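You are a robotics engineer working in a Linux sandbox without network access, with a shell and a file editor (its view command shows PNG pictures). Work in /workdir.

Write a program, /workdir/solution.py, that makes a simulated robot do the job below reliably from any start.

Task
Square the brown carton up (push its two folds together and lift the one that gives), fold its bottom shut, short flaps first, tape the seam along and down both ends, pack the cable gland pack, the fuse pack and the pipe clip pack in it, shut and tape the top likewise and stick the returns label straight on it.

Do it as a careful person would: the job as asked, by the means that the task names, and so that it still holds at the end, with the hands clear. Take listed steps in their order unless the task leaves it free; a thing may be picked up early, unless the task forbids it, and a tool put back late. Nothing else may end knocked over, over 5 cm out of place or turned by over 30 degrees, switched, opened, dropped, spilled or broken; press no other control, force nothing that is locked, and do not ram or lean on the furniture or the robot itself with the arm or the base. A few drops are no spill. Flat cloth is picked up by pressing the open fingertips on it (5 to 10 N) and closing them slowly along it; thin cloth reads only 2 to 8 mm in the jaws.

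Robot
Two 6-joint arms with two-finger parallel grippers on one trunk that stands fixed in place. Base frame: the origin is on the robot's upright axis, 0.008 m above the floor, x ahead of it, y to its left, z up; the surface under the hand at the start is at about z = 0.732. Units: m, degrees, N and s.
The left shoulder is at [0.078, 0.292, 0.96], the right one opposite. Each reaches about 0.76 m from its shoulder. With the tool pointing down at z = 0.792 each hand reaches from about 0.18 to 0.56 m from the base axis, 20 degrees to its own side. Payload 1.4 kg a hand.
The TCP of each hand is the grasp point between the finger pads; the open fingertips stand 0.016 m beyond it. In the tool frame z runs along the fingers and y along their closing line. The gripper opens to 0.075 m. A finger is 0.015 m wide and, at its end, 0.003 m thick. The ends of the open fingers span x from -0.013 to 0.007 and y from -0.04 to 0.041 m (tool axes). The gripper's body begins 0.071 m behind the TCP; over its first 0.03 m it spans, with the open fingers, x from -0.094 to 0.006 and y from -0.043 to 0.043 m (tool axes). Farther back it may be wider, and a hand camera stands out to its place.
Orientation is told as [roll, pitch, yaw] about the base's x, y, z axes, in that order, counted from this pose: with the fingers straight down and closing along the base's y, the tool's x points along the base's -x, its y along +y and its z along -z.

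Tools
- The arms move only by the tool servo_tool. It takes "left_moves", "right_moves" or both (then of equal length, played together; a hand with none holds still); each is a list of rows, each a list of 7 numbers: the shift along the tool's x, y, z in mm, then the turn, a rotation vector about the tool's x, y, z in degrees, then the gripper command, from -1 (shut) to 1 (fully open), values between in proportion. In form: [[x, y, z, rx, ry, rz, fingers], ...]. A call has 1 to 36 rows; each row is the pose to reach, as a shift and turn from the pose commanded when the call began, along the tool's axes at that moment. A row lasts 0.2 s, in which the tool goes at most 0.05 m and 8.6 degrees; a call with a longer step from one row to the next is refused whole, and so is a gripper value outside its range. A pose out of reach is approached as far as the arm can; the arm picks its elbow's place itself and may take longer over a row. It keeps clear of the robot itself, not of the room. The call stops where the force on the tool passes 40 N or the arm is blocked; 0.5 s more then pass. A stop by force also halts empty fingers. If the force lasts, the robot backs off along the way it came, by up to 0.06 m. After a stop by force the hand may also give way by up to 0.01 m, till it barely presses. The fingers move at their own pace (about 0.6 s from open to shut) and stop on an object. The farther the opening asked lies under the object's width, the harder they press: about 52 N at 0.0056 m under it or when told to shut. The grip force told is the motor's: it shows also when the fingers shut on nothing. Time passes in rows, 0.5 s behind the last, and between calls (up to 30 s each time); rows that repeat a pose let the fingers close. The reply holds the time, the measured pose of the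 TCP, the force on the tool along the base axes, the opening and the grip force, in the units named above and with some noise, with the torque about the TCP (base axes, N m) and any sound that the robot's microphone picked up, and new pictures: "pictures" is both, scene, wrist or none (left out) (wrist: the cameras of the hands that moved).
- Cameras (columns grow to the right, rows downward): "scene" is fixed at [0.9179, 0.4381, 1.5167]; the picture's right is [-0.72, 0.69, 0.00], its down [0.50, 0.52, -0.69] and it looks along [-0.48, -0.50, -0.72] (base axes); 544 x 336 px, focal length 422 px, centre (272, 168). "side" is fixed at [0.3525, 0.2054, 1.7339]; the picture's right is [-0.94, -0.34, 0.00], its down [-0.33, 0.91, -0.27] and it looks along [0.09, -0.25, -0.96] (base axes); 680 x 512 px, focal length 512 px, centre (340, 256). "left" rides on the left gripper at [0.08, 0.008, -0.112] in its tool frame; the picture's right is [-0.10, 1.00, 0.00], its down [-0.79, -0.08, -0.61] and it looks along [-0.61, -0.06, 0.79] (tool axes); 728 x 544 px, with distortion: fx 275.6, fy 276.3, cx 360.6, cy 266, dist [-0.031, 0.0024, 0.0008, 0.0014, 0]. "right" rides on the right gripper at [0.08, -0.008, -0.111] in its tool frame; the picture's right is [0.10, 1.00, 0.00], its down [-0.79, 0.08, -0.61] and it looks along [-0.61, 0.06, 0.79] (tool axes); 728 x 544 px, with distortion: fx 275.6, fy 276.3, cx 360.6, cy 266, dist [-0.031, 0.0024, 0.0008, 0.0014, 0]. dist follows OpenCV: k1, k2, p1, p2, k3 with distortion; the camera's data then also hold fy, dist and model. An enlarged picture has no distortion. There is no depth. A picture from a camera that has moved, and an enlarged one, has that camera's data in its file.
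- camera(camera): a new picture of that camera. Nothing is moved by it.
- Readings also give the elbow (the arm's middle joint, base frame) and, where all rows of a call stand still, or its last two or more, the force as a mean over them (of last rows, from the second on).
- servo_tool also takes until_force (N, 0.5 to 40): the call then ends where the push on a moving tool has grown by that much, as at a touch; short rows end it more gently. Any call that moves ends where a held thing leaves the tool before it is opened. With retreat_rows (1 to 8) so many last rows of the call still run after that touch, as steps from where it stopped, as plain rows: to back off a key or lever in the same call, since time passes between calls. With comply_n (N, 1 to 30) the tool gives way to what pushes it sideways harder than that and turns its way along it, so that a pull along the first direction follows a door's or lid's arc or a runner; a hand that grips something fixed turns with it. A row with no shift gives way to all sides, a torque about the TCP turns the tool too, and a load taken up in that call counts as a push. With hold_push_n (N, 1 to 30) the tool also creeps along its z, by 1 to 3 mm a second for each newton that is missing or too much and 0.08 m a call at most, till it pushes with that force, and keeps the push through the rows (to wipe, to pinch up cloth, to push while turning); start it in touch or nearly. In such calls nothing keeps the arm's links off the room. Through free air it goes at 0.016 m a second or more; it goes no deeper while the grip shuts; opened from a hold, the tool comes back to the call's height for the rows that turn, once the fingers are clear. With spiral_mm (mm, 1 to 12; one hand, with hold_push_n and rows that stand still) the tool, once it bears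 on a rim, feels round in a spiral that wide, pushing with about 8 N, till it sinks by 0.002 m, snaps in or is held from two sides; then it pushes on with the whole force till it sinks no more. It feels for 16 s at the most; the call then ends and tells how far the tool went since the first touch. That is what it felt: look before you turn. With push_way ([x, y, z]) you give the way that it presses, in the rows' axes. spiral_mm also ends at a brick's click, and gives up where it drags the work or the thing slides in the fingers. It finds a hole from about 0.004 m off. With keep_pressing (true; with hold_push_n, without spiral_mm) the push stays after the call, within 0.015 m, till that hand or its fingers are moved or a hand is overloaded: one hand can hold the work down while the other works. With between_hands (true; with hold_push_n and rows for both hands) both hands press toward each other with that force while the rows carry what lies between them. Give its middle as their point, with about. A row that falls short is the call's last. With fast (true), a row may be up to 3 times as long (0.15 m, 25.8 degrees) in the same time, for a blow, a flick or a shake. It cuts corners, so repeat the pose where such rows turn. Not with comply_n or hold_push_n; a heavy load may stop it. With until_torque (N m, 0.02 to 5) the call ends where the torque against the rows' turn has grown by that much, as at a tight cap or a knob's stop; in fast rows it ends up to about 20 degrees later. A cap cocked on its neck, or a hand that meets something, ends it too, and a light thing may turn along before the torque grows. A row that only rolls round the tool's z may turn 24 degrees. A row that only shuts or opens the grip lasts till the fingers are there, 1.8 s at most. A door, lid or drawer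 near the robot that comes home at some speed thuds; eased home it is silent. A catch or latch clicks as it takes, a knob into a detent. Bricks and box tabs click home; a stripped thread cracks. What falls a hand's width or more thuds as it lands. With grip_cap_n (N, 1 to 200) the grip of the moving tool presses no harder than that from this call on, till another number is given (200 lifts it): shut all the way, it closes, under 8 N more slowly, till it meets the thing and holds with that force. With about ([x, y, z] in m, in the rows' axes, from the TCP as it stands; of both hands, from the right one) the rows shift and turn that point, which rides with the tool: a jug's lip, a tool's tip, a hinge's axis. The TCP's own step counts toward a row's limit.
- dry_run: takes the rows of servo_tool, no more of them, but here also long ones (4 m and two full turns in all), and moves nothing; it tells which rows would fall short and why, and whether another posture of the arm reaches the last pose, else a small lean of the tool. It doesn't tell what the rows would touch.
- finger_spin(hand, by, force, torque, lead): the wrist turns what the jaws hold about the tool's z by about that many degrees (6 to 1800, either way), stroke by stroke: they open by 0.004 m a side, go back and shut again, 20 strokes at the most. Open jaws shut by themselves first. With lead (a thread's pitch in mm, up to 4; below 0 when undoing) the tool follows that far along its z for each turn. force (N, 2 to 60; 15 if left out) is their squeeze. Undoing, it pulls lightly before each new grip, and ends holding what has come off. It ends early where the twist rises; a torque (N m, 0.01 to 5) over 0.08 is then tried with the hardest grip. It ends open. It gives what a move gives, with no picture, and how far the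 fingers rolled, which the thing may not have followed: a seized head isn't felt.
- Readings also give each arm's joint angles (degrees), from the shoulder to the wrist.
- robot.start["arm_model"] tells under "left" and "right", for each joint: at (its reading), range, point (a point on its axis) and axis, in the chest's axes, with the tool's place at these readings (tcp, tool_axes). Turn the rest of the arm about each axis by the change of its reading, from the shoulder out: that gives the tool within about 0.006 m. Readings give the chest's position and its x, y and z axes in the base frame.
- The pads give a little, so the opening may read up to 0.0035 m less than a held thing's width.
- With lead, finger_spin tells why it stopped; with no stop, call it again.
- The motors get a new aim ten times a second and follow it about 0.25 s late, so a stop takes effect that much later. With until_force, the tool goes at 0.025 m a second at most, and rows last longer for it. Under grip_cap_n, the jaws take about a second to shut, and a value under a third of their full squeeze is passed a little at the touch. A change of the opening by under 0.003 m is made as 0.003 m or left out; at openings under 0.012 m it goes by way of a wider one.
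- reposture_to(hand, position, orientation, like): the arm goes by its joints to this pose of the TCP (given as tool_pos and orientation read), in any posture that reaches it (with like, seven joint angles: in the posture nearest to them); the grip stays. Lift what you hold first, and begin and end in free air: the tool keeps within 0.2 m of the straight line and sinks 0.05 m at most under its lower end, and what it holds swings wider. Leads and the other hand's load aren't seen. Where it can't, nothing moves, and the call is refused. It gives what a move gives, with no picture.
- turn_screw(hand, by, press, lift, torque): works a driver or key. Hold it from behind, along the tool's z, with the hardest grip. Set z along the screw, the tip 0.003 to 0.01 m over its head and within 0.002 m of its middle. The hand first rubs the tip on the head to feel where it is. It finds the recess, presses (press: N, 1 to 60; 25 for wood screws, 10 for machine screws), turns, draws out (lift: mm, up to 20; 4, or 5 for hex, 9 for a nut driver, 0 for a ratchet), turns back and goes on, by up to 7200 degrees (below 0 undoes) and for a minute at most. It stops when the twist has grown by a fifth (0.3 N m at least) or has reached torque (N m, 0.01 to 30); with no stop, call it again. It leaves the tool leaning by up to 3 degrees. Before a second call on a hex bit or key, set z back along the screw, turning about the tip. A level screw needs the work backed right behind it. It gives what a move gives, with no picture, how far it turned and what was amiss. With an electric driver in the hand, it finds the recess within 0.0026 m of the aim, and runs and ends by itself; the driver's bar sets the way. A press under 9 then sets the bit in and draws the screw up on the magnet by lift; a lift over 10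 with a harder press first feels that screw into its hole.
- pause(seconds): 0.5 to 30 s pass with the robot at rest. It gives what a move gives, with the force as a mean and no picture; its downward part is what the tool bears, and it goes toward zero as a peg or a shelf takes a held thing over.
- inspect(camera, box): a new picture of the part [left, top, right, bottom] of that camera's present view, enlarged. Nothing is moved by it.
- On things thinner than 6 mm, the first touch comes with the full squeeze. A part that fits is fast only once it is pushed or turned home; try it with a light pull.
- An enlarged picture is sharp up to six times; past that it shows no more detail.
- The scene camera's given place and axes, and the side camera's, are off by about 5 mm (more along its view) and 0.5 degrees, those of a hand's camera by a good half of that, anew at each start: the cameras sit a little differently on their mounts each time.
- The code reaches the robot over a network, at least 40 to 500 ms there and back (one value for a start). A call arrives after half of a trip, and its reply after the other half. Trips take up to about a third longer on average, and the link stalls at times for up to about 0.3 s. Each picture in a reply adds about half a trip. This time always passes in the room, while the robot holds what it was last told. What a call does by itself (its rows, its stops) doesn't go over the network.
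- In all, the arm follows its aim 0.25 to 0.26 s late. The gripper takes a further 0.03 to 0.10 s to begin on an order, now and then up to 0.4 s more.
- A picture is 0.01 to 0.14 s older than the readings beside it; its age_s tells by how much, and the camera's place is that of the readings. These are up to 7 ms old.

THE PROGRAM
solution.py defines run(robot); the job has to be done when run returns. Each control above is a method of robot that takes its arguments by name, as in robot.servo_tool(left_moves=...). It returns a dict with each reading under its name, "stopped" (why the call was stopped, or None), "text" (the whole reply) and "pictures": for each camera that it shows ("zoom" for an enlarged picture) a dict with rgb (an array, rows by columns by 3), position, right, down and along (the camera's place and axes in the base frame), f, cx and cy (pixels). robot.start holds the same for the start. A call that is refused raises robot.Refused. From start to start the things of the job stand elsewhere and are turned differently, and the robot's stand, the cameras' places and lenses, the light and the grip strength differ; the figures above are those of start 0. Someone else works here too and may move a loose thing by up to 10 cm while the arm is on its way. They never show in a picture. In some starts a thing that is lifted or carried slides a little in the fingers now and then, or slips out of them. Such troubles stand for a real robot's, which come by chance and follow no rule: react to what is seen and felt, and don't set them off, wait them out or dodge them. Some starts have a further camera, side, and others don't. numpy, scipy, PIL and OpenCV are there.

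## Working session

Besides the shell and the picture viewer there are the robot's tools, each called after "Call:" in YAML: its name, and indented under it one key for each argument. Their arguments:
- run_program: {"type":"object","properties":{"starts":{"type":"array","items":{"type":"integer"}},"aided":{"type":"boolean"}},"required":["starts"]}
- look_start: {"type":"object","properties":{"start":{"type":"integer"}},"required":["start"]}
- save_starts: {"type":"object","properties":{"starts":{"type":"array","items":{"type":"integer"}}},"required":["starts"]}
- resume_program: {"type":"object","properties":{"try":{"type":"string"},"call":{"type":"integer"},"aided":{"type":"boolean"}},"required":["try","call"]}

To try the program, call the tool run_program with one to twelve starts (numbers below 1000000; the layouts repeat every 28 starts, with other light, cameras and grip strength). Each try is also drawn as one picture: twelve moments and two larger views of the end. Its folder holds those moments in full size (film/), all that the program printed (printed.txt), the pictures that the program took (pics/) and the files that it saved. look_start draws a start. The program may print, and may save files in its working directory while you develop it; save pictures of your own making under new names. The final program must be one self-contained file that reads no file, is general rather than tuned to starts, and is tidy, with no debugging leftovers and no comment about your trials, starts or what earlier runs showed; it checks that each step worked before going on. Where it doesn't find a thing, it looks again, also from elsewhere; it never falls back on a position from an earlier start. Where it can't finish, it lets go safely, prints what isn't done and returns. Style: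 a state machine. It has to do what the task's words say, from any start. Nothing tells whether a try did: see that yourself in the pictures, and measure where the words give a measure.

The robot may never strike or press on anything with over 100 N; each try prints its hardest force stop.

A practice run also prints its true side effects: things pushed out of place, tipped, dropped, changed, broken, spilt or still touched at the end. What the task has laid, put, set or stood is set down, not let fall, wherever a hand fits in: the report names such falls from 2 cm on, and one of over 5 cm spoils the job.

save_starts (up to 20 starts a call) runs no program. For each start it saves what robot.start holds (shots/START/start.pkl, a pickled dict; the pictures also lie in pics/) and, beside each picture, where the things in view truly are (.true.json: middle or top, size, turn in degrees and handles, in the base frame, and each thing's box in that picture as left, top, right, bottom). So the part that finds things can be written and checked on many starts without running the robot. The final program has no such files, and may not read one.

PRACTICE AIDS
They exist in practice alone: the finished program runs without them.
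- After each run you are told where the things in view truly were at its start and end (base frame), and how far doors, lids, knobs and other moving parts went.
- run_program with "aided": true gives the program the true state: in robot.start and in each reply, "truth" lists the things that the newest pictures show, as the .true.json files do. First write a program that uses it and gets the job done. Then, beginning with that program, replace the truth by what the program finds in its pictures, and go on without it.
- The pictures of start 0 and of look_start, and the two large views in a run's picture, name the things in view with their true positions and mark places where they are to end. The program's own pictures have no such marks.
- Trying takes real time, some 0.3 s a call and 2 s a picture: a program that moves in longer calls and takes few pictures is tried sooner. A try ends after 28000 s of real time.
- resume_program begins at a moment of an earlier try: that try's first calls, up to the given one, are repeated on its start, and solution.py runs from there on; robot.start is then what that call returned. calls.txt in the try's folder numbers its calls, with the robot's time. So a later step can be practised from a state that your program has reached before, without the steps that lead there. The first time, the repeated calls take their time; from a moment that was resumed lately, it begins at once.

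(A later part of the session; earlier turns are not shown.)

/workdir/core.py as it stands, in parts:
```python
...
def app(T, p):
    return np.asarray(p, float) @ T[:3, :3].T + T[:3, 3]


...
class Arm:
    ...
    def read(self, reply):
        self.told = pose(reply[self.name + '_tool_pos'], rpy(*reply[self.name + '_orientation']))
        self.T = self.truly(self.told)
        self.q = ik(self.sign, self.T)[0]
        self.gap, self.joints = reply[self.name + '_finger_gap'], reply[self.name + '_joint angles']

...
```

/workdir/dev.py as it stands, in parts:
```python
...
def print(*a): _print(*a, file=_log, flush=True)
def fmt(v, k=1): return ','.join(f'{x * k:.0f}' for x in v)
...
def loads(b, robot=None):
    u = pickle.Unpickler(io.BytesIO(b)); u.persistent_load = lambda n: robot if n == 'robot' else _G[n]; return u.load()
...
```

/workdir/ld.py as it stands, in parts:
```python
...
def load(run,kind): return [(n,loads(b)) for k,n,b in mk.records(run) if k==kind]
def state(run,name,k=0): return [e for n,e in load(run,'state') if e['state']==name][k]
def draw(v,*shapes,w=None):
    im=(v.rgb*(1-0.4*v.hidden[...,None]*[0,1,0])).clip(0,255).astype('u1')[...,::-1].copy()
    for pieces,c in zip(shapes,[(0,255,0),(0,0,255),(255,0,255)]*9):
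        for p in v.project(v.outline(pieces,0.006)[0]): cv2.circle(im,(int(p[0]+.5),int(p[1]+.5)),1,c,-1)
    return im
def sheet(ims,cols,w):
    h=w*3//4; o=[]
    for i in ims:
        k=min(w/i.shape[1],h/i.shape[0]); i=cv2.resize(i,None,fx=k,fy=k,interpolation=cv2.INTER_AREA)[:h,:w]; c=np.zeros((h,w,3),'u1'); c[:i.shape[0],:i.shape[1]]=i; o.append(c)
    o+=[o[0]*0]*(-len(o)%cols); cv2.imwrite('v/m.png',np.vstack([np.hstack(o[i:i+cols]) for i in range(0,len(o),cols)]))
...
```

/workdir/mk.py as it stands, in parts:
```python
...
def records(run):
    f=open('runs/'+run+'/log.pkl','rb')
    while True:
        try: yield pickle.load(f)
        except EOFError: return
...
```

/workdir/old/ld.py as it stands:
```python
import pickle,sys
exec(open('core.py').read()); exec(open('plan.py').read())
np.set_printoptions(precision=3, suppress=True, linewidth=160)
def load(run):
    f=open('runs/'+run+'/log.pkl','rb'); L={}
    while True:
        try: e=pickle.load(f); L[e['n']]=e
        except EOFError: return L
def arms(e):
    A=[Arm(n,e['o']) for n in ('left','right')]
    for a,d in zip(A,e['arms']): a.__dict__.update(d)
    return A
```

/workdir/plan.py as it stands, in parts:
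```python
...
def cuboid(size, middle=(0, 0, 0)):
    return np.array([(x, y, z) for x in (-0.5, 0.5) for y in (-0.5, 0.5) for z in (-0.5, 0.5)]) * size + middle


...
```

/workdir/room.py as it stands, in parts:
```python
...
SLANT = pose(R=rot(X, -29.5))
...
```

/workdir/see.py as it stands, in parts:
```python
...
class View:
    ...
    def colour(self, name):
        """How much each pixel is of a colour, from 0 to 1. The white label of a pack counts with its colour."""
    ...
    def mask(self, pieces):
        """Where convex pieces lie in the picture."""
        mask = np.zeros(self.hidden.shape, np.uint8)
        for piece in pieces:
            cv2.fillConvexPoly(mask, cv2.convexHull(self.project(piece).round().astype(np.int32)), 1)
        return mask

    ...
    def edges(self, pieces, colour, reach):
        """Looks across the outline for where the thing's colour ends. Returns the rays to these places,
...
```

View /workdir/runs/187_start500/film.png

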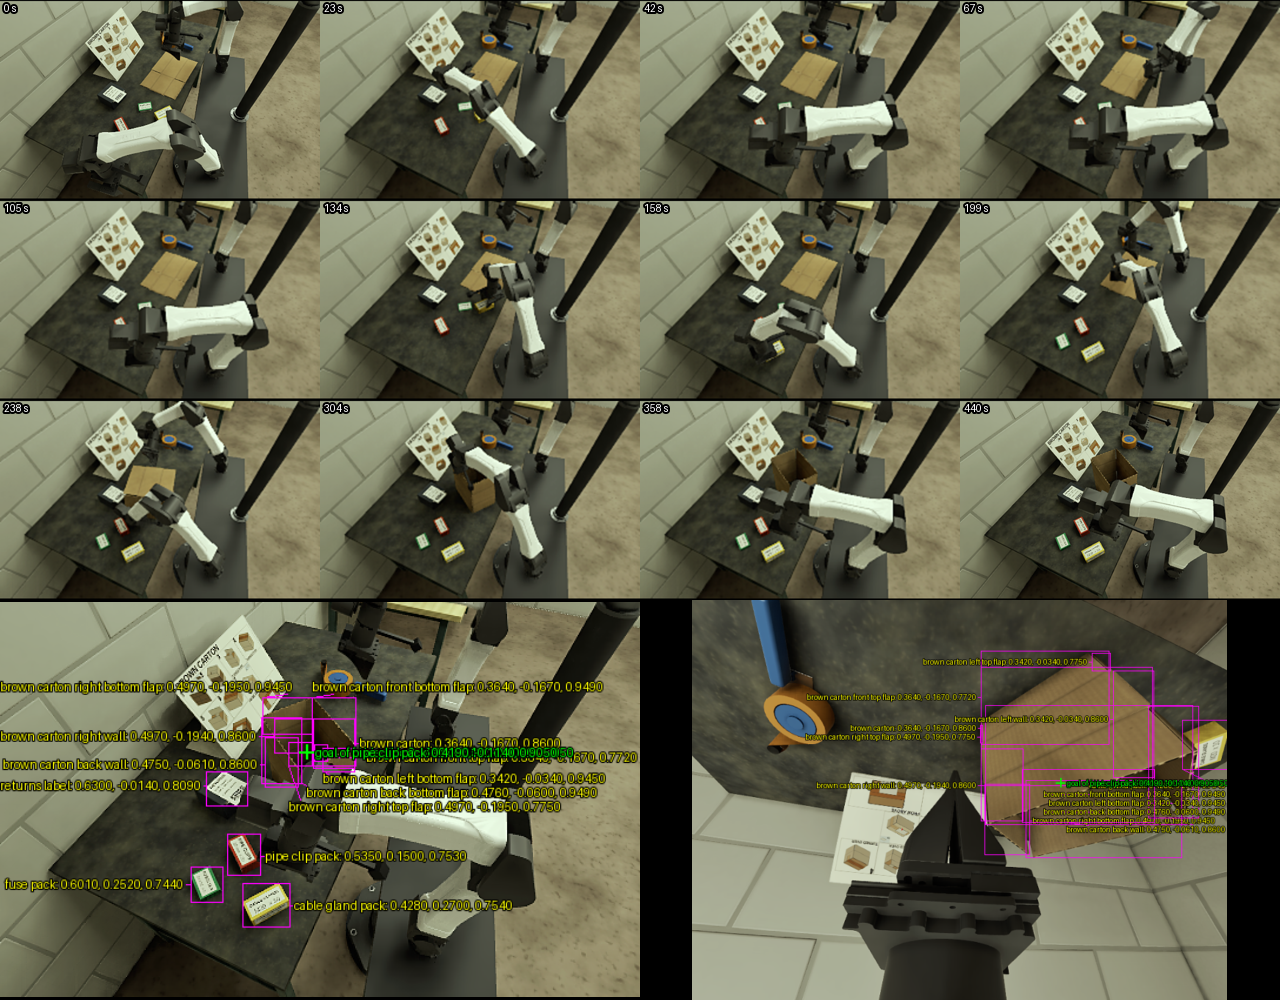

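```bash
cd /workdir && W=200 S='s/wall [0-9]* //; s/ # .*@/ @/' ./lg 187_500 165 242 " settle " | grep -v "come_away" | head -50; cat ld.py; cat see.py
```

```text
~ 166 carton 0.0 4 tape 0.00 426,-106,815 y-84.0 c90 0,0,0,0 @431,-112,812 y-86 t0
  167 pull_free r 442,-213,885 e 0,-1,-3 F 0,1,1 g 25 @431,-112,812 y-86 t0 
  168 travel l 428,-125,936 e -0,0,2 F 0,-1,-1 g 0 @431,-112,812 y-86 t0 
  169 pull_free l 423,-125,888 e -5,0,-5 F 1,-1,-10 g 0 @431,-113,812 y-86 t0 
  170 pull_free l 408,-50,857 e -15,24,-28 F -0,-1,-4 g 0 | r 439,-266,931 e -1,1,1 F 0,-1,0 g 25 @422,-81,796 y-85 t0 
  171 pull_free l 427,-124,924 e -1,2,-10 F -1,1,3 g 0 @434,-160,812 y-82 t0 
~ 175 carton 0.6587837837837838 4 tape 0.00 430,-154,815 y-81.3 c93 0,0,0,0 @434,-160,812 y-82 t0
= 175 stand 353s  @434,-160,812 y-82 t0
  176 travel r 304,-344,1023 e 0,-1,1 F 0,-0,-1 g 0 @434,-160,812 y-82 t0 
  177 travel l 288,-186,889 e 1,-0,1 F -0,0,0 g 50 @434,-160,812 y-82 t0 
~ 181 carton 0.6239103362391034 4 tape 0.00 428,-154,815 y-81.4 c92 0,0,0,0 @434,-160,812 y-82 t0
  182 lift_by_flap l 336,-179,891 e -0,-1,-2 F 1,-1,0 g 26 @434,-160,812 y-82 t0 
  183 grip l 339,-182,908 e 3,-3,15 F 1,-1,-2 g 3 @432,-160,815 y-81 t3 
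  184 lift_by_flap l 484,-63,974 e -0,-1,-2 F -0,0,1 g 3 @414,-116,881 y-47 t92 
  188 lift_by_flap l 484,-65,960 e 3,0,2 F 0,-0,0 g 3 @420,-114,861 y-46 t90 
  189 lift_by_flap l 484,-65,958 e 3,0,1 F -0,0,1 g 12 @420,-114,860 y-46 t90 
  190 grip l 486,-66,959 e 4,-1,1 F -1,1,1 g 50 @420,-114,860 y-46 t90 
  191 lift_by_flap l 452,-31,1011 e -0,-1,0 F -1,1,2 g 50 @420,-114,860 y-46 t90 
~ 195 carton 0.0 4 tape 0.00 415,-115,862 y-46.0 c92 0,0,0,0 @420,-114,860 y-46 t90
~ 195 carton 0.0 4 tape 0.00 415,-115,862 y-46.0 c92 0,0,0,0 @420,-114,860 y-46 t90
~ 195 carton 0.0 4 tape 0.00 428,-154,815 y-81.4 c92 0,0,0,0 @420,-114,860 y-46 t90
  196 travel l 331,6,1017 e -0,1,-1 F 0,-1,-2 g 50 @420,-114,860 y-46 t90 
~ 200 carton 0.0 4 tape 0.00 415,-115,862 y-46.0 c92 0,0,0,0 @420,-114,860 y-46 t90
~ 200 carton 0.0 4 tape 0.00 415,-115,862 y-46.0 c92 0,0,0,0 @420,-114,860 y-46 t90
~ 200 carton 0.0 4 tape 0.00 428,-154,815 y-81.4 c92 0,0,0,0 @420,-114,860 y-46 t90
  201 travel r 306,-229,1007 e 0,-0,0 F 0,1,-1 g 0 @420,-114,860 y-46 t90 
~ 205 carton 0.0 4 tape 0.00 415,-115,862 y-46.0 c92 0,0,0,0 @420,-114,860 y-46 t90
~ 205 carton 0.0 4 tape 0.00 415,-115,862 y-46.0 c92 0,0,0,0 @420,-114,860 y-46 t90
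~ 205 carton 0.0 4 tape 0.00 428,-154,815 y-81.4 c92 0,0,0,0 @420,-114,860 y-46 t90
!SETBACK 205 the carton is not as it should be ['stand:2213', 'lift_by_flap:2242', 'locate:1952']
stand: the carton is not as it should be
  207 travel l 304,300,1022 e -4,-0,0 F -0,0,-0 g 0 @420,-114,860 y-46 t90 
  208 travel r 306,-301,1021 e -1,-1,-1 F -0,-0,1 g 0 @420,-114,860 y-46 t90 
= 208 stand 407s bbf=-2 @420,-114,860 y-46 t90
~ 212 carton 0.0 4 tape 0.00 415,-115,862 y-46.0 c92 0,0,0,0 @420,-114,860 y-46 t90
~ 212 carton 0.0 4 tape 0.00 415,-115,862 y-46.0 c92 0,0,0,0 @420,-114,860 y-46 t90
~ 212 carton 0.0 4 tape 0.00 428,-154,815 y-81.4 c92 0,0,0,0 @420,-114,860 y-46 t90
  213 travel l 318,83,1038 e 1,-0,-1 F -0,-0,1 g 0 @420,-114,860 y-46 t90 
~ 217 carton 0.0 4 tape 0.00 415,-115,862 y-46.0 c92 0,0,0,0 @420,-114,860 y-46 t90
~ 217 carton 0.0 4 tape 0.00 415,-115,862 y-46.0 c92 0,0,0,0 @420,-114,860 y-46 t90
~ 217 carton 0.0 4 tape 0.00 428,-154,815 y-81.4 c92 0,0,0,0 @420,-114,860 y-46 t90
  218 travel r 316,-202,1027 e 1,0,-3 F 0,0,0 g 0 @420,-114,860 y-46 t90 
~ 222 carton 0.0 4 tape 0.00 415,-115,862 y-46.0 c92 0,0,0,0 @420,-114,860 y-46 t90
~ 222 carton 0.0 4 tape 0.00 415,-115,862 y-46.0 c92 0,0,0,0 @420,-114,860 y-46 t90
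~ 222 carton 0.0 4 tape 0.00 428,-154,815 y-81.4 c92 0,0,0,0 @420,-114,860 y-46 t90
!SETBACK 222 the carton is not as it should be ['stand:2208', 'locate:1952']
stand: the carton is not as it should be
  224 travel l 305,299,1022 e -3,-1,-0 F -0,1,-0 g 0 @420,-114,860 y-46 t90 
  225 travel r 306,-300,1020 e -1,0,-2 F -0,-0,1 g 0 @420,-114,860 y-46 t90 
= 225 stand 429s bbf=-2 @420,-114,860 y-46 t90
import mk,sys,glob
exec(compile(mk.source()+open('dev.py').read(),'solution.py','exec')); print=_print
def load(run,kind): return [(n,loads(b)) for k,n,b in mk.records(run) if k==kind]
def state(run,name,k=0): return [e for n,e in load(run,'state') if e['state']==name][k]
def draw(v,*shapes,w=None):
    im=(v.rgb*(1-0.4*v.hidden[...,None]*[0,1,0])).clip(0,255).astype('u1')[...,::-1].copy()
    for pieces,c in zip(shapes,[(0,255,0),(0,0,255),(255,0,255)]*9):
        for p in v.project(v.outline(pieces,0.006)[0]): cv2.circle(im,(int(p[0]+.5),int(p[1]+.5)),1,c,-1)
    return im
def sheet(ims,cols,w):
    h=w*3//4; o=[]
    for i in ims:
        k=min(w/i.shape[1],h/i.shape[0]); i=cv2.resize(i,None,fx=k,fy=k,interpolation=cv2.INTER_AREA)[:h,:w]; c=np.zeros((h,w,3),'u1'); c[:i.shape[0],:i.shape[1]]=i; o.append(c)
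    o+=[o[0]*0]*(-len(o)%cols); cv2.imwrite('v/m.png',np.vstack([np.hstack(o[i:i+cols]) for i in range(0,len(o),cols)]))
def true_pose(name,T):
    t=T[{'carton':'brown carton','tape gun':'blue tape gun'}.get(name,name)]; R=rot(Z,t['yaw'])
    p=np.array(t['centre'])+R@{'carton':[.075,0,0],'tape gun':[.038,.003,0],'leaflet':[0,-.0965,0]}.get(name,[0,0,0]); p[2]=T['fuse pack']['foot_top_z'][0]
    return pose(p,R)
def exact(T):
    ref={'':(0,0),' left wall':(-.035,0),' back wall':(.15,0),' right wall':(.185,0)}
    for e,s in (('top',1),('bottom',-1)): ref.update({' front %s flap'%e:(0,s*.088),' back %s flap'%e:(.15,s*.088),' left %s flap'%e:(-.035,s*.0845),' right %s flap'%e:(.185,s*.0845)})
    a=np.array([(*v,0) for k,v in ref.items() if 'brown carton'+k in T])-[.075,0,0]; b=np.array([T['brown carton'+k]['centre'] for k in ref if 'brown carton'+k in T])
    r=least_squares(lambda x:(app(place(x,0),a)-b)[:,:2].ravel(),[*b.mean(0)[:2],T['brown carton']['yaw']]); return np.r_[r.x,T['brown carton']['centre'][2]-.002]
def fits(run,*ns,w=400,cols=4):
    V={n:e['view'] for n,e in [(n,loads(b)) for k,n,b in mk.records(run) if k=='view' and any(m-5<=n<=m for m in ns)]}
    sheet([draw(V[k],e['pieces']) for n,e in load(run,'fit') if n in ns for k in e['views']],cols,w)
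def arms_at(run,m): return [loads(b)['arms'] for k,n,b in mk.records(run) if k in('move','view') and n==m][0]
def pics(run,*ns): return [loads(b)['view'].rgb.clip(0,255).astype('u1')[...,::-1] for k,n,b in mk.records(run.replace('_','_start')) if k=='view' and n in ns]
def vw(run,n): return [loads(b) for k,m,b in mk.records(run.replace('_','_start')) if k=='view' and m==n][0]


# ---------------------------------------------------------------- pictures

SHELF = np.array([(x, y, 0.835, 0.035) for x in np.linspace(-0.05, 0.12, 5) for y in np.linspace(-0.4, 0.4, 21)])
TABLE_COLOUR, CARD_COLOUR = np.array([63.0, 60, 55]), np.array([185.0, 150, 108])


def grid(low, high, step, z):
    x, y = np.meshgrid(*(np.arange(a, b + step / 2, step) for a, b in zip(low[:2], high[:2])))
    return np.stack([x, y, np.full(x.shape, z)], -1)


def ramp(value, low, high):
    return np.clip((value - low) / (high - low), 0, 1)


def sample(image, px, outside=0):
    px = np.asarray(px, np.float32)
    return cv2.remap(image, px[..., 0], px[..., 1], cv2.INTER_LINEAR, borderValue=outside)


class View:
    """A picture without distortion and colour cast, the pose of its camera, and which parts are hidden."""

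    def __init__(self, picture, gains=(1, 1, 1), tint=0):
        self.f = np.array([picture['f'], picture.get('fy', picture['f'])])
        self.centre = np.array([picture['cx'], picture['cy']]) - 0.5
        self.T = pose(picture['position'], aim(picture['along'], x=picture['right']))
        rgb = np.asarray(picture['rgb'], np.float32)
        if picture.get('dist') is not None:
            K = np.eye(3)
            K[:2] = np.column_stack([np.diag(self.f), self.centre])
            rgb = cv2.undistort(rgb + 1, K, np.array(picture['dist'], float)) - 1
        self.hidden = cv2.dilate(np.uint8(rgb.max(-1) < 0), np.ones((5, 5)))
        self.gains, self.tint = np.float32(gains), tint
        self.rgb = cv2.GaussianBlur(rgb.clip(0), (0, 0), 0.7) * self.gains
        self.colours = {}

    def balance(self, card=None):
        """Evens out brightness and colour cast, by the table or better by a patch of the carton. Returns
        the gains that do it and how brown the table looks then."""
        table = self.rgb[self.mask([cuboid((0.5, 1.0, 0), (0.55, 0, 0.74))]) > self.hidden]
        patch = self.rgb[self.mask([] if card is None else [card]) > self.hidden]
        if len(table) > 500:
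            table = table[table.sum(1).argsort()[len(table) // 6:len(table) // 2]].mean(0)
            gains = CARD_COLOUR / np.median(patch, 0) if len(patch) > 100 else np.sqrt(TABLE_COLOUR / table)
            gains = np.float32(gains * TABLE_COLOUR.sum() / (gains @ table))
            self.gains, self.tint = self.gains * gains, max(0, (gains * table) @ [1, 0, -1])
            self.rgb, self.colours = self.rgb * gains, {}
        return self.gains, self.tint

    def hide(self, balls):
        p = app(inv(self.T), balls[:, :3])
        sizes = self.f[0] * balls[:, 3] * np.linalg.norm(p, axis=1) ** 0.5 / p[:, 2].clip(0.01) ** 1.5
        for px, size, depth, radius in zip(self.project(balls[:, :3]), sizes, p[:, 2], balls[:, 3]):
            if depth > 1.5 * radius:
                cv2.circle(self.hidden, (int(px[0]), int(px[1])), int(size) + 1, 1, -1)

    def colour(self, name):
        """How much each pixel is of a colour, from 0 to 1. The white label of a pack counts with its colour."""
        if name not in self.colours:
            r, g, b = np.moveaxis(np.log(self.rgb + 6), -1, 0)
            warm, dull = r - g, g - b
            strong = ramp(np.ptp(self.rgb, axis=-1), 12, 24)
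            red = ramp(warm, 0.35, 0.6) * ramp(warm - dull, 0.1, 0.3)
            yellow = ramp(dull - 2 * warm.clip(0), 0.12, 0.3) * ramp(dull, 0.25, 0.4) * ramp(warm, -0.2, -0.1)
            like = {'red': lambda: strong * red,
                    'yellow': lambda: strong * yellow,
                    'green': lambda: strong * ramp(-warm, 0.15, 0.35) * ramp(dull, 0, 0.12),
                    'blue': lambda: strong * ramp(b - r, 0.3, 0.55) * ramp(-dull, 0.05, 0.15),
                    'brown': lambda: (ramp(self.rgb[..., 0] - self.rgb[..., 2] - self.tint, 6, 20) * (1 - red) * (1 - yellow)
                                      * ramp(r - b, 0.26, 0.4) * ramp(warm, 0.02, 0.1)),
                    'orange': lambda: strong * ramp(r - b, 0.2, 1.4),
                    'white': lambda: ramp(self.rgb.min(-1), 120, 180) * (1 - ramp(np.abs(r - b), 0.15, 0.3)),
                    'light': lambda: g / 6}[name]().astype(np.float32)
            if name in ('red', 'yellow', 'green'):
                patches = cv2.morphologyEx(np.uint8(like > 0.5), cv2.MORPH_CLOSE, np.ones((5, 5)))
                filled = np.zeros_like(like)
                for patch in cv2.findContours(patches, cv2.RETR_EXTERNAL, cv2.CHAIN_APPROX_SIMPLE)[0]:
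                    cv2.fillConvexPoly(filled, cv2.convexHull(patch), 1)
                like = np.maximum(like, filled * ramp(self.rgb.min(-1), 70, 100))
            self.colours = dict([*self.colours.items(), (name, like)][-2:])
        return self.colours[name]

    def read(self, colour, points):
        """How much of a colour shows at rows of points, and which of them are in sight."""
        px = self.project(points)
        seen = sample(self.hidden, px, 1) == 0
        return sample(self.colour(colour), px) * seen, seen

    def project(self, points):
        p = app(inv(self.T), points)
        return (p[..., :2] / np.maximum(p[..., 2:], 0.002) * self.f + self.centre).clip(-20000, 20000)

    def rays(self, px):
        """The directions, in the camera's axes, in which it sees pixels."""
        xy = (px - self.centre) / self.f
        return np.concatenate([xy, np.ones_like(xy[..., :1])], -1)

    def mask(self, pieces):
        """Where convex pieces lie in the picture."""
        mask = np.zeros(self.hidden.shape, np.uint8)
        for piece in pieces:
            cv2.fillConvexPoly(mask, cv2.convexHull(self.project(piece).round().astype(np.int32)), 1)
        return mask

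    def outline(self, pieces, step):
        """Points on the outline of convex pieces, their outward normals in the picture, and the corners
        they lie between."""
        corners = np.concatenate(pieces)
        px = self.project(corners)
        ahead = app(inv(self.T), corners)[:, 2] > 0.02
        first, found, hulls = 0, [], []
        for piece in pieces:
            hull = first + cv2.convexHull(px[first:first + len(piece)].astype(np.float32), returnPoints=False)[:, 0]
            first += len(piece)
            hulls.append(px[hull])
            for i, j in zip(hull, np.roll(hull, -1)):
                count = round(np.linalg.norm(corners[i] - corners[j]) / step - 0.2) * int(ahead[i] and ahead[j])
                found += [(i, j, (k + 0.5) / count) for k in range(count)]
        i, j, t = np.reshape(found, (-1, 3)).T
        i, j, t = i.astype(int), j.astype(int), t[:, None]

        def outward(a, b):
            return (b - a)[:, ::-1] * [1, -1] / (np.linalg.norm(b - a, axis=1, keepdims=True) + 1e-9)

        points, normals = corners[i] * (1 - t) + corners[j] * t, outward(px[i], px[j])
        beside = self.project(points) + np.multiply.outer([0.4, 3], normals)
        free = np.ones(len(points), bool)
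        for hull in hulls:
            sides = outward(hull, np.roll(hull, -1, 0))
            free &= ((beside @ sides.T - dot(hull, sides)).max(-1) > 0).all(0)
        return points[free], normals[free], np.column_stack([i, j])[free]

    def edges(self, pieces, colour, reach):
        """Looks across the outline for where the thing's colour ends. Returns the rays to these places,
        the corners they belong between, and how many places could be looked at."""
        points, normals, ends = self.outline(pieces, 0.006)
        if not len(points):
            return np.zeros((0, 3)), ends, 0
        px = self.project(points)
        half = int(reach * self.f[0] / np.linalg.norm(points.mean(0) - self.T[:3, 3])) + 6
        lines = px[:, None] + np.arange(-half, half + 1)[:, None] * normals[:, None]
        hidden = sample(self.hidden, lines, 1) > 0
        seen = ~hidden[:, half - 3:half + 4].any(1)
        drop = cv2.filter2D(sample(self.colour(colour), lines), -1, np.array([[1, 1, 1, 0, -1, -1, -1]]) / 3)
        drop[cv2.dilate(np.uint8(hidden), np.ones((1, 7))) > 0] = 0
        best = 4 + (drop - 0.2 * np.abs(np.linspace(-1, 1, 2 * half + 1)))[:, 4:-4].argmax(1)
        rows = np.arange(len(px))
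        near = best[:, None] + np.arange(-2, 3)
        change = np.abs(np.gradient(sample(self.rgb, lines), axis=1)).sum(-1)[rows[:, None], near] ** 4 + 1e-9
        offset = (change * near).sum(1) / change.sum(1) - half
        good = seen & (drop[rows, best] > 0.3)
        return self.rays(px + offset[:, None] * normals)[good], ends[good], seen.sum()


def misses(camera, corners, rays, ends):
    """How far rays from a camera pass by the edges between corners."""
    a, b = np.moveaxis(app(inv(camera), corners)[ends], 1, 0)
    normal = cross(a, b)
    return (dot(normal, rays) / np.linalg.norm(normal, axis=1) / np.linalg.norm(rays, axis=1)
            * np.linalg.norm(a + b, axis=1) / 2)


def fit(views, shape, colour, guess, spread, reaches=(0.016, 0.008, 0.004)):
    """Adjusts the numbers that a shape depends on until its outline lies on what the views show.
    Returns them with the share of the outline that agrees."""
    x = guess = np.array(guess, float)
    for reach in reaches:
        pieces = shape(x)
        found = [view.edges(pieces, colour, reach) for view in views]

        def off(x):
            corners = np.concatenate(shape(x))
            return np.concatenate([misses(view.T, corners, *seen[:2]) for view, seen in zip(views, found)])

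        x = least_squares(lambda x: np.r_[np.arcsinh(off(x) * 6 / reach), (x - guess) / spread], x,
                          x_scale=spread, max_nfev=8).x
    return x, (np.abs(off(x)) < 0.65 * reach).sum() / max(30, sum(seen[2] for seen in found))


def place(x, z):
    return pose((x[0], x[1], z), rot(Z, x[2]))


def spot_of(T):
    return [T[0, 3], T[1, 3], heading(T[:, 0])]


def search(views, pieces, colour, middle, radius, step, yaws):
    """Tries places round a middle. Returns how well the best of them suits the views, and its x, y and yaw."""
    spots = grid(middle - radius, middle + radius, step, middle[2]).reshape(-1, 1, 3)
    best = (-1, 0, 0, 0)
    for yaw in yaws:
        total, count = np.zeros(len(spots)), np.zeros(len(spots))
        placed = [app(pose(middle, rot(Z, yaw)), piece) for piece in pieces]
        for view in views:
            points, normals, _ = view.outline(placed, 1.2 * step)
            if len(points):
                across = 0.75 * step * normals @ view.T[:3, :2].T
                (inner, a), (outer, b) = (view.read(colour, points + d + spots - middle) for d in (-across, across))
                total += ((inner - outer) * (a & b)).sum(1)
                count += (a & b).sum(1)
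        score = total / np.maximum(count, 0.6 * count.max() + 5)
        best = max(best, (score.max(), *spots[score.argmax(), 0, :2], yaw))
    return best[0], np.array(best[1:])


def patches(views, colour, low, high, z, size, count=3):
    """The places at a height where most views show a patch of a colour and size."""
    spots = grid(np.subtract(low, size), np.add(high, size), 0.01, z)
    amount, seen = np.sum([view.read(colour, spots) for view in views], 0)
    share = amount / np.maximum(seen, 1 + len(views) / 6)
    share = cv2.GaussianBlur(share, (0, 0), 25 * size) - cv2.GaussianBlur(share, (0, 0), 70 * size)
    share[((spots[..., :2] < low) | (spots[..., :2] > high)).any(-1)] = -1
    found, top = [], share.max()
    while len(found) < count and share.max() > max(0.01, 0.5 * top):
        found.append(spots.reshape(-1, 3)[share.argmax()])
        share[np.linalg.norm(spots - found[-1], axis=-1) < 0.8 * size] = -1
    return found


class Eyes:
    """The cameras, with what is known about their colour cast and how they sit on their mounts."""

    def __init__(self, body):
        self.body = body
        pictures = body.robot.start['pictures']
        self.fixed = {name: dict(pictures[name], rgb=np.shape(pictures[name]['rgb']))
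                      for name in ('scene', 'side') if name in pictures}
        self.tones = {name: () for name in pictures}
        self.mounts = {name: pose() for name in pictures}

    def view(self, camera, box=None):
        if box is None:
            picture = self.body.robot.camera(camera=camera)['pictures'][camera]
        else:
            picture = self.body.robot.inspect(camera=camera, box=box)['pictures']['zoom']
        view = View(picture, *self.tones[camera])
        for arm in self.body.arms:
            if arm.name == camera:
                view.T = arm.T @ inv(arm.told) @ view.T
        view.T = view.T @ self.mounts[camera]
        for arm in self.body.arms:
            view.hide(arm.balls(arm.q))
        view.hide(SHELF)
        return view

    def close_up(self, camera, point, radius):
        """An enlarged view of a place from a fixed camera, or None if it lies outside its picture."""
        data = self.fixed[camera]
        way = np.subtract(point, data['position'])
        scale = data['f'] / (way @ data['along'])
        middle = np.array([data['cx'] + scale * (way @ data['right']), data['cy'] + scale * (way @ data['down'])])
        low, high = (np.clip(middle + s * scale * radius, 0, data['rgb'][1::-1]).astype(int) for s in (-1, 1))
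        return self.view(camera, [*low.tolist(), *high.tolist()]) if (high - low > scale * radius).all() else None

    def close_ups(self, point, radius):
        return [view for view in (self.close_up(camera, point, radius) for camera in self.fixed) if view]
```

```bash
cd /workdir && cat > q.py <<'E'
exec(open('ld.py').read())
run='187_start500'
V={n:loads(b)['view'] for k,n,b in mk.records(run) if k=='view' and 217<=n<=222}
f=[e for n,e in load(run,'fit') if n==222][0]
vs=[V[k] for k in f['views']]
ims=[draw(v,f['pieces']) for v in vs]+[cv2.cvtColor((v.colour('brown')*255).astype('u1'),cv2.COLOR_GRAY2BGR) for v in vs]
sheet(ims,4,400)
for v in vs:
    r,e,n=v.edges(f['pieces'],'brown',0.006); print(len(r),n,v.gains,v.tint)
E
python3 q.py
```

```text
85 86 [1.289 1.167 1.448] 10.515277862548828
22 341 [1.019 1.084 1.081] 10.99331283569336
186 191 [1.039 1.031 1.222] 9.909149169921875
204 220 [0.97  0.898 1.02 ] 10.962665557861328
```

View /workdir/v/m.png

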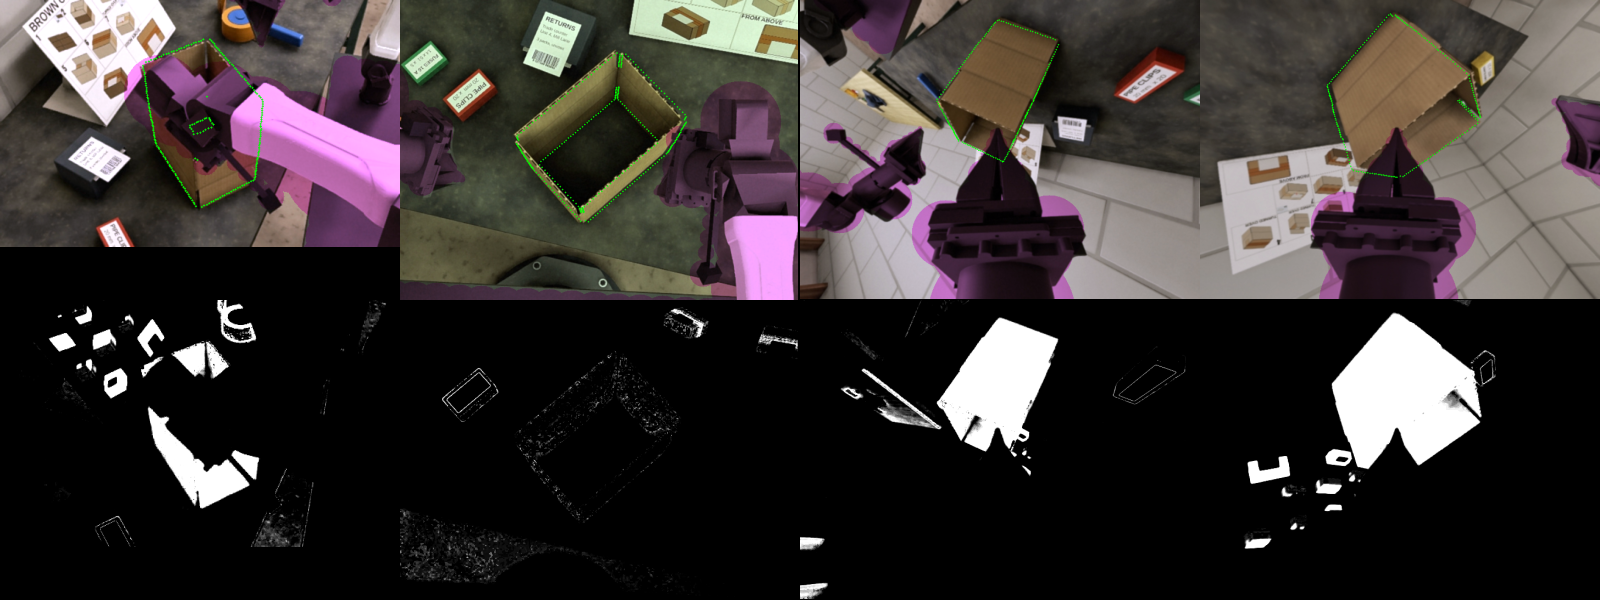

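```bash
cd /workdir && cat > q.py <<'E'
exec(open('ld.py').read())
run='187_start500'
V=[(n,loads(b)) for k,n,b in mk.records(run) if k=='view' and n<=14]
for n,e in V: print(n,e.keys(),e.get('camera'),e['view'].gains,e['view'].tint)
st=state(run,'measure'); print(st.keys())
E
python3 q.py; cat dev.py | head -80
```

```text
3 dict_keys(['view', 'camera', 'arms', 'truth', 'fresh']) scene [1. 1. 1.] 0
4 dict_keys(['view', 'camera', 'arms', 'truth', 'fresh']) right [1. 1. 1.] 0
5 dict_keys(['view', 'camera', 'arms', 'truth', 'fresh']) left [1. 1. 1.] 0
6 dict_keys(['view', 'camera', 'arms', 'truth', 'fresh']) side [1. 1. 1.] 0
7 dict_keys(['view', 'camera', 'arms', 'truth', 'fresh']) scene [1.289 1.167 1.448] 10.515277862548828
8 dict_keys(['view', 'camera', 'arms', 'truth', 'fresh']) side [1.019 1.084 1.081] 10.99331283569336
10 dict_keys(['view', 'camera', 'arms', 'truth', 'fresh']) left [1.039 1.031 1.222] 9.909149169921875
12 dict_keys(['view', 'camera', 'arms', 'truth', 'fresh']) left [1.039 1.031 1.222] 9.909149169921875
14 dict_keys(['view', 'camera', 'arms', 'truth', 'fresh']) left [1.039 1.031 1.222] 9.909149169921875
dict_keys(['job', 'state', 'truth', 'fresh'])


# ================================================================ development harness (not part of the final program)
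import pickle, io, time, traceback
np.set_printoptions(precision=3, suppress=True, linewidth=160)
_G = globals(); _print = print; _log = _pk = None
def print(*a): _print(*a, file=_log, flush=True)
def fmt(v, k=1): return ','.join(f'{x * k:.0f}' for x in v)
def leeway(sign, T):
    q, slack = ik(sign, T); return np.minimum(np.minimum(q - JOINT_LOW, JOINT_HIGH - q).min(-1), slack * 1000)
class D: n = 0; share = 0; truth = {}; fresh = {}; job = None; o = None; pics = 0; t0 = time.time(); views = []
class Counted:
    def __init__(s, r): s.r = r; s.start = r.start; s.Refused = r.Refused
    def __getattr__(s, name):
        def call(**kw):
            D.n += 1
            o = getattr(s.r, name)(**kw)
            if name in ('camera', 'inspect'): D.fresh = {t['name']: t for t in o.get('truth') or []}; D.truth.update(D.fresh); D.o = o
            return o
        return call
class Pk(pickle.Pickler):
    def persistent_id(s, o):
        if isinstance(o, Counted): return 'robot'
        if isinstance(o, type) and _G.get(o.__name__) is o: return o.__name__
def dumps(o):
    f = io.BytesIO(); Pk(f).dump(o); return f.getvalue()
def loads(b, robot=None):
    u = pickle.Unpickler(io.BytesIO(b)); u.persistent_load = lambda n: robot if n == 'robot' else _G[n]; return u.load()
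def _vget(v):
    d = dict(v.__dict__, colours={}); d['rgb'] = cv2.imencode('.jpg', (v.rgb / v.gains).clip(0, 255).round().astype('u1'), [1, 97, 7, 0x111111])[1]; d['hidden'] = cv2.imencode('.png', v.hidden)[1]; return d
def _vset(v, d):
    v.__dict__.update(d); v.rgb = cv2.imdecode(d['rgb'], 1).astype('f4') * v.gains; v.hidden = cv2.imdecode(d['hidden'], 0)
View.__getstate__, View.__setstate__ = _vget, _vset
def patch(cls):
    def deco(f):
        old = getattr(cls, f.__name__); setattr(cls, f.__name__, lambda s, *a, **k: f(old, s, *a, **k)); return _G.get(f.__name__)
    return deco
def record(kind, **k): pickle.dump((kind, D.n, dumps(dict(k, truth=D.truth, fresh=list(D.fresh)))), _pk); _pk.flush()
def carton_text():
    c = D.fresh.get('brown carton')
    d = {''.join(w[0] for w in n.split()[2:]): t['now'] for n, t in D.fresh.items() if 'now' in t}
    w = d.get('lw', d.get('rw', 180 - d.get('bw', 999)))
    return 'wall %.0f ' % w + ' '.join(f'{k}={v:.0f}' for k, v in sorted(d.items()) if k[-1] == 'f' and abs(v) > 1.5) + (' @%s y%.0f t%.0f' % (fmt(np.add(c['centre'], D.fresh.get('brown carton back wall', c)['centre']), 500), c['yaw'], c['tilt']) if c else '')
def arm_text(a): return f"{a.name[0]} {fmt(app(a.T, a.contact), 1000)} e {fmt(a.error(), 1000)} F {fmt(a.push())} g {a.gap * 1000:.0f}"
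def hooks():
    @patch(Body)
    def take(old, s, o):
        D.fresh = {t['name']: t for t in o.get('truth') or []}; D.truth.update(D.fresh); D.o = o
        if o.get('stopped'): print('!STOP', D.n, o['stopped'][:150])
        for k in o:
            if 'out of reach' in k: print('!SHORT', D.n, k[:5], str(o[k])[-90:])
        h = re.findall('heard: (.*)', o.get('text', ''))
        if h and h != ['rip']: print('!SOUND', D.n, h)
        return old(s, o)
    @patch(Body)
    def play(old, s, rows, options):
        for arm in rows[0]:
            T = np.array([r[arm][0] for r in rows]); T = T[leeway(arm.sign, T).argmin()]
            if leeway(arm.sign, T) < 0.01: print('!reach', D.n + 1, arm.name, ik(arm.sign, T)[0].round(0))
        r = old(s, rows, options)
        who = [f for f in traceback.extract_stack() if f.name not in ('play', '<lambda>', 'move', 'go')][-1]
        print(' ', D.n, who.name, ' | '.join(arm_text(a) for a in rows[0]), '#', carton_text(), 'rip' * ('rip' in s.heard))
        record('move', arms=s.arms); return r
    @patch(Eyes)
    def view(old, s, camera, box=None):
        v = old(s, camera, box); v.n = D.n; record('view', view=v, camera=camera, arms=s.body.arms); return v
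    @patch(Carton)
    def find(old, s, views, loose):
        r = old(s, views, loose); print('~', D.n, 'carton', r, len(views), 'tape %.2f' % s.agreement(views), fmt(s.B[:3, 3], 1000), 'y%.1f c%.0f' % (heading(s.B[:, 0]), s.corner), fmt(s.upper), '#', carton_text()); record('fit', views=[v.n for v in views], pieces=carton_pieces(s.B, s.upper, s.lower, s.corner)); return r
    @patch(Thing)
    def find(old, s, views, *a):
        r = old(s, views, *a)
        if s.T is not None: record('fit', views=[v.n for v in views], pieces=[app(s.T, p) for p in s.pieces])
        if len(views) < 9: t = D.truth.get(s.name.replace('tape', 'blue tape').replace('carton', 'brown carton')); print('~', D.n, s.name, r, len(views), 'share %.2f' % D.share, r and (fmt(s.T[:2, 3], 1000), round(heading(s.T[:, 0]))), t and (fmt(t['centre'], 1000), t['yaw']), *([fmt(s.T[2, :3], 100), t and t['tilt']] if s.fallen else []))
        return r
    @patch(Thing)
    def find_hold(old, s, view, tool, held):
        r = old(s, view, tool, held); views = [view]; t = D.fresh.get(s.name.replace('tape', 'blue tape'))
        if r is not None: record('fit', views=[v.n for v in views], pieces=[app(tool @ inv(r), p) for p in s.pieces]); d = inv(held) @ r
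        print('~', D.n, 'hold', r is not None and (fmt(d[:3, 3], 1000), fmt(rotvec(d[:3, :3])), fmt(app(tool @ inv(r), s.middle), 1000)), t and (fmt(t['centre'], 1000), t['tilt'])); return r
```

```bash
cd /workdir && cat > q.py <<'E'
exec(open('ld.py').read())
run='187_start500'
V=[(n,loads(b)) for k,n,b in mk.records(run) if k=='view' and n<=8]
st=state(run,'measure'); T=st['job'].room.flat.T
card=[app(T, cuboid((0.3, 0.18, 0)))]
sheet([draw(e['view'],card) for n,e in V if n in (3,6,8)],3,530)
for n,e in V:
    v=e['view']; p=v.rgb[v.mask(card)>v.hidden]; print(n,e['camera'],len(p),np.median(p,0) if len(p) else '')
E
python3 q.py
```

```text
3 scene 932 [164.  147.   85.5]
4 right 32822 [164. 143.  91.]
5 left 11535 [165. 135.  82.]
6 side 3258 [183. 139. 101.]
7 scene 932 [211.453 170.433 123.094]
8 side 3258 [186.53  151.767 109.227]
```

View /workdir/v/m.png

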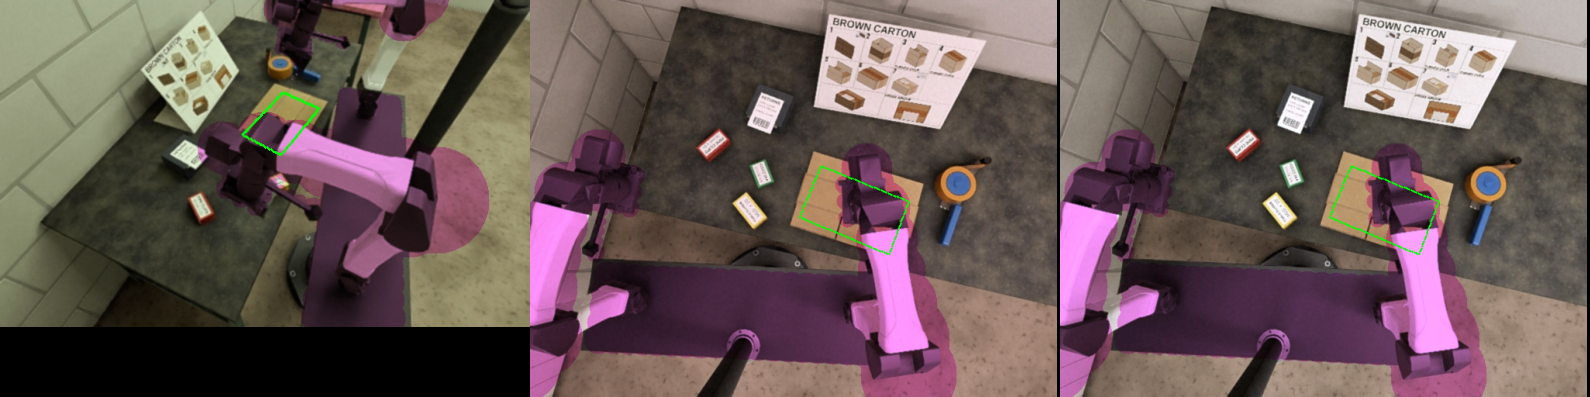

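```bash
cd /workdir && cat > q.py <<'E'
exec(open('ld.py').read())
for run in sorted(glob.glob('runs/18[57]_*')):
    run=run[5:]
    st=state(run,'arrange'); room=st['job'].room
    sheet_=[app(room.leaflet.T@SLANT,cuboid((0.38,0,0.27),(0,0,0.15)))]
    out={}
    for k,n,b in mk.records(run):
        if k!='view' or n>330: continue
        e=loads(b); v=e['view']
        if e['camera'] not in('scene','side'): continue
        zoom=v.rgb.shape!=st['job'].eyes.fixed[e['camera']]['rgb']
        p=(v.rgb/v.gains)[v.mask(sheet_)>v.hidden]
        if len(p)>1500:
            p=p[p.sum(1).argsort()[len(p)*3//4:len(p)*9//10]].mean(0)
            if p.min()>120: out.setdefault((e['camera'],zoom),[]).append(p)
    print(run[-3:],' | '.join('%s%s %s ±%s'%(k[0],'Z'*k[1],fmt(np.median(v,0)),fmt(np.std(np.array(v)/np.mean(v,1)[:,None],0),200)) for k,v in sorted(out.items())))
E
python3 q.py
```

```text
486 scene 197,211,214 ±0,0,0 | side 221,223,218 ±3,1,2
490 scene 223,222,202 ±0,0,0 | side 230,223,200 ±2,0,2
491 scene 236,232,236 ±0,0,0 | side 225,226,226 ±2,3,1
492 scene 208,198,186 ±0,0,0 | side 226,207,192 ±4,0,4
493 scene 225,231,210 ±0,0,0 | side 234,231,222 ±0,0,0
494 scene 210,220,202 ±0,0,0 | side 206,211,186 ±3,2,1
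495 scene 226,220,197 ±0,0,0 | side 233,230,204 ±1,0,1
496 scene 205,204,185 ±0,0,1 | side 224,221,200 ±1,3,2
497 scene 228,222,233 ±0,0,0 | side 228,230,244 ±1,1,3
498 scene 219,224,209 ±0,0,0 | side 212,216,197 ±1,0,2
499 scene 204,201,197 ±0,0,0 | side 231,235,230 ±3,2,2
500 scene 206,219,187 ±0,0,0 | side 215,227,196 ±2,5,3
501 scene 224,224,210 ±0,0,0 | side 219,216,201 ±3,2,5
502 scene 216,208,191 ±0,0,0 | side 222,210,183 ±1,1,2
503 scene 224,221,213 ±0,0,0 | side 236,230,222 ±5,2,3
504 scene 201,203,188 ±0,0,0 | side 186,180,162 ±1,1,3
```

```bash
cd /workdir && sed -i "s/zoom=v.rgb.shape.*/zoom=bool(abs(v.f[0]-st['job'].eyes.fixed[e['camera']]['f'])>1)/" q.py && python3 q.py
```

```text
486 scene 199,213,215 ±0,0,0 | sceneZ 197,211,213 ±0,0,0 | side 254,242,233 ±0,0,0 | sideZ 220,222,218 ±0,0,0
490 scene 225,223,202 ±0,0,0 | sceneZ 223,222,202 ±0,0,0 | side 228,228,212 ±0,0,0 | sideZ 230,222,199 ±0,0,0
491 scene 232,229,233 ±0,0,0 | sceneZ 236,233,237 ±0,0,0 | side 219,237,224 ±0,0,0 | sideZ 225,225,226 ±0,0,0
492 scene 214,203,192 ±0,0,0 | sceneZ 208,198,186 ±0,0,0 | side 218,213,212 ±0,0,0 | sideZ 226,207,192 ±0,0,0
493 scene 230,236,216 ±0,0,0 | sceneZ 225,231,210 ±0,0,0 | side 234,231,222 ±0,0,0
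494 scene 206,216,199 ±0,0,0 | sceneZ 210,220,203 ±0,0,0 | side 224,211,188 ±0,0,0 | sideZ 206,211,186 ±0,0,0
495 scene 207,200,180 ±0,0,0 | sceneZ 227,220,197 ±0,0,0 | side 240,239,217 ±0,0,0 | sideZ 233,230,204 ±0,0,0
496 scene 208,207,188 ±0,0,0 | sceneZ 205,204,185 ±1,0,1 | side 232,215,210 ±0,0,0 | sideZ 223,221,200 ±0,0,0
497 scene 232,225,237 ±0,0,0 | sceneZ 228,221,232 ±0,0,0 | side 223,225,222 ±0,0,0 | sideZ 229,231,244 ±0,0,0
498 scene 220,225,210 ±0,0,0 | sceneZ 218,224,209 ±0,0,0 | side 227,236,223 ±0,0,0 | sideZ 211,215,197 ±0,0,0
499 scene 203,201,197 ±0,0,0 | sceneZ 204,202,198 ±0,0,0 | side 254,235,230 ±0,0,0 | sideZ 231,234,229 ±1,0,1
500 scene 209,221,190 ±0,0,0 | sceneZ 206,219,187 ±0,0,0 | side 236,215,218 ±0,0,0 | sideZ 215,227,196 ±0,0,1
501 scene 226,226,212 ±0,0,0 | sceneZ 224,224,210 ±0,0,0 | side 206,206,215 ±0,0,0 | sideZ 220,216,201 ±0,0,0
502 scene 222,214,196 ±0,0,0 | sceneZ 216,208,191 ±0,0,0 | side 212,200,186 ±0,0,0 | sideZ 222,210,183 ±0,0,0
503 scene 232,229,221 ±0,0,0 | sceneZ 224,220,213 ±0,0,0 | side 241,215,203 ±0,0,0 | sideZ 236,230,222 ±0,0,0
504 scene 199,201,185 ±0,0,0 | sceneZ 201,203,188 ±0,0,0 | side 188,183,177 ±0,0,0 | sideZ 186,180,162 ±0,0,0
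```

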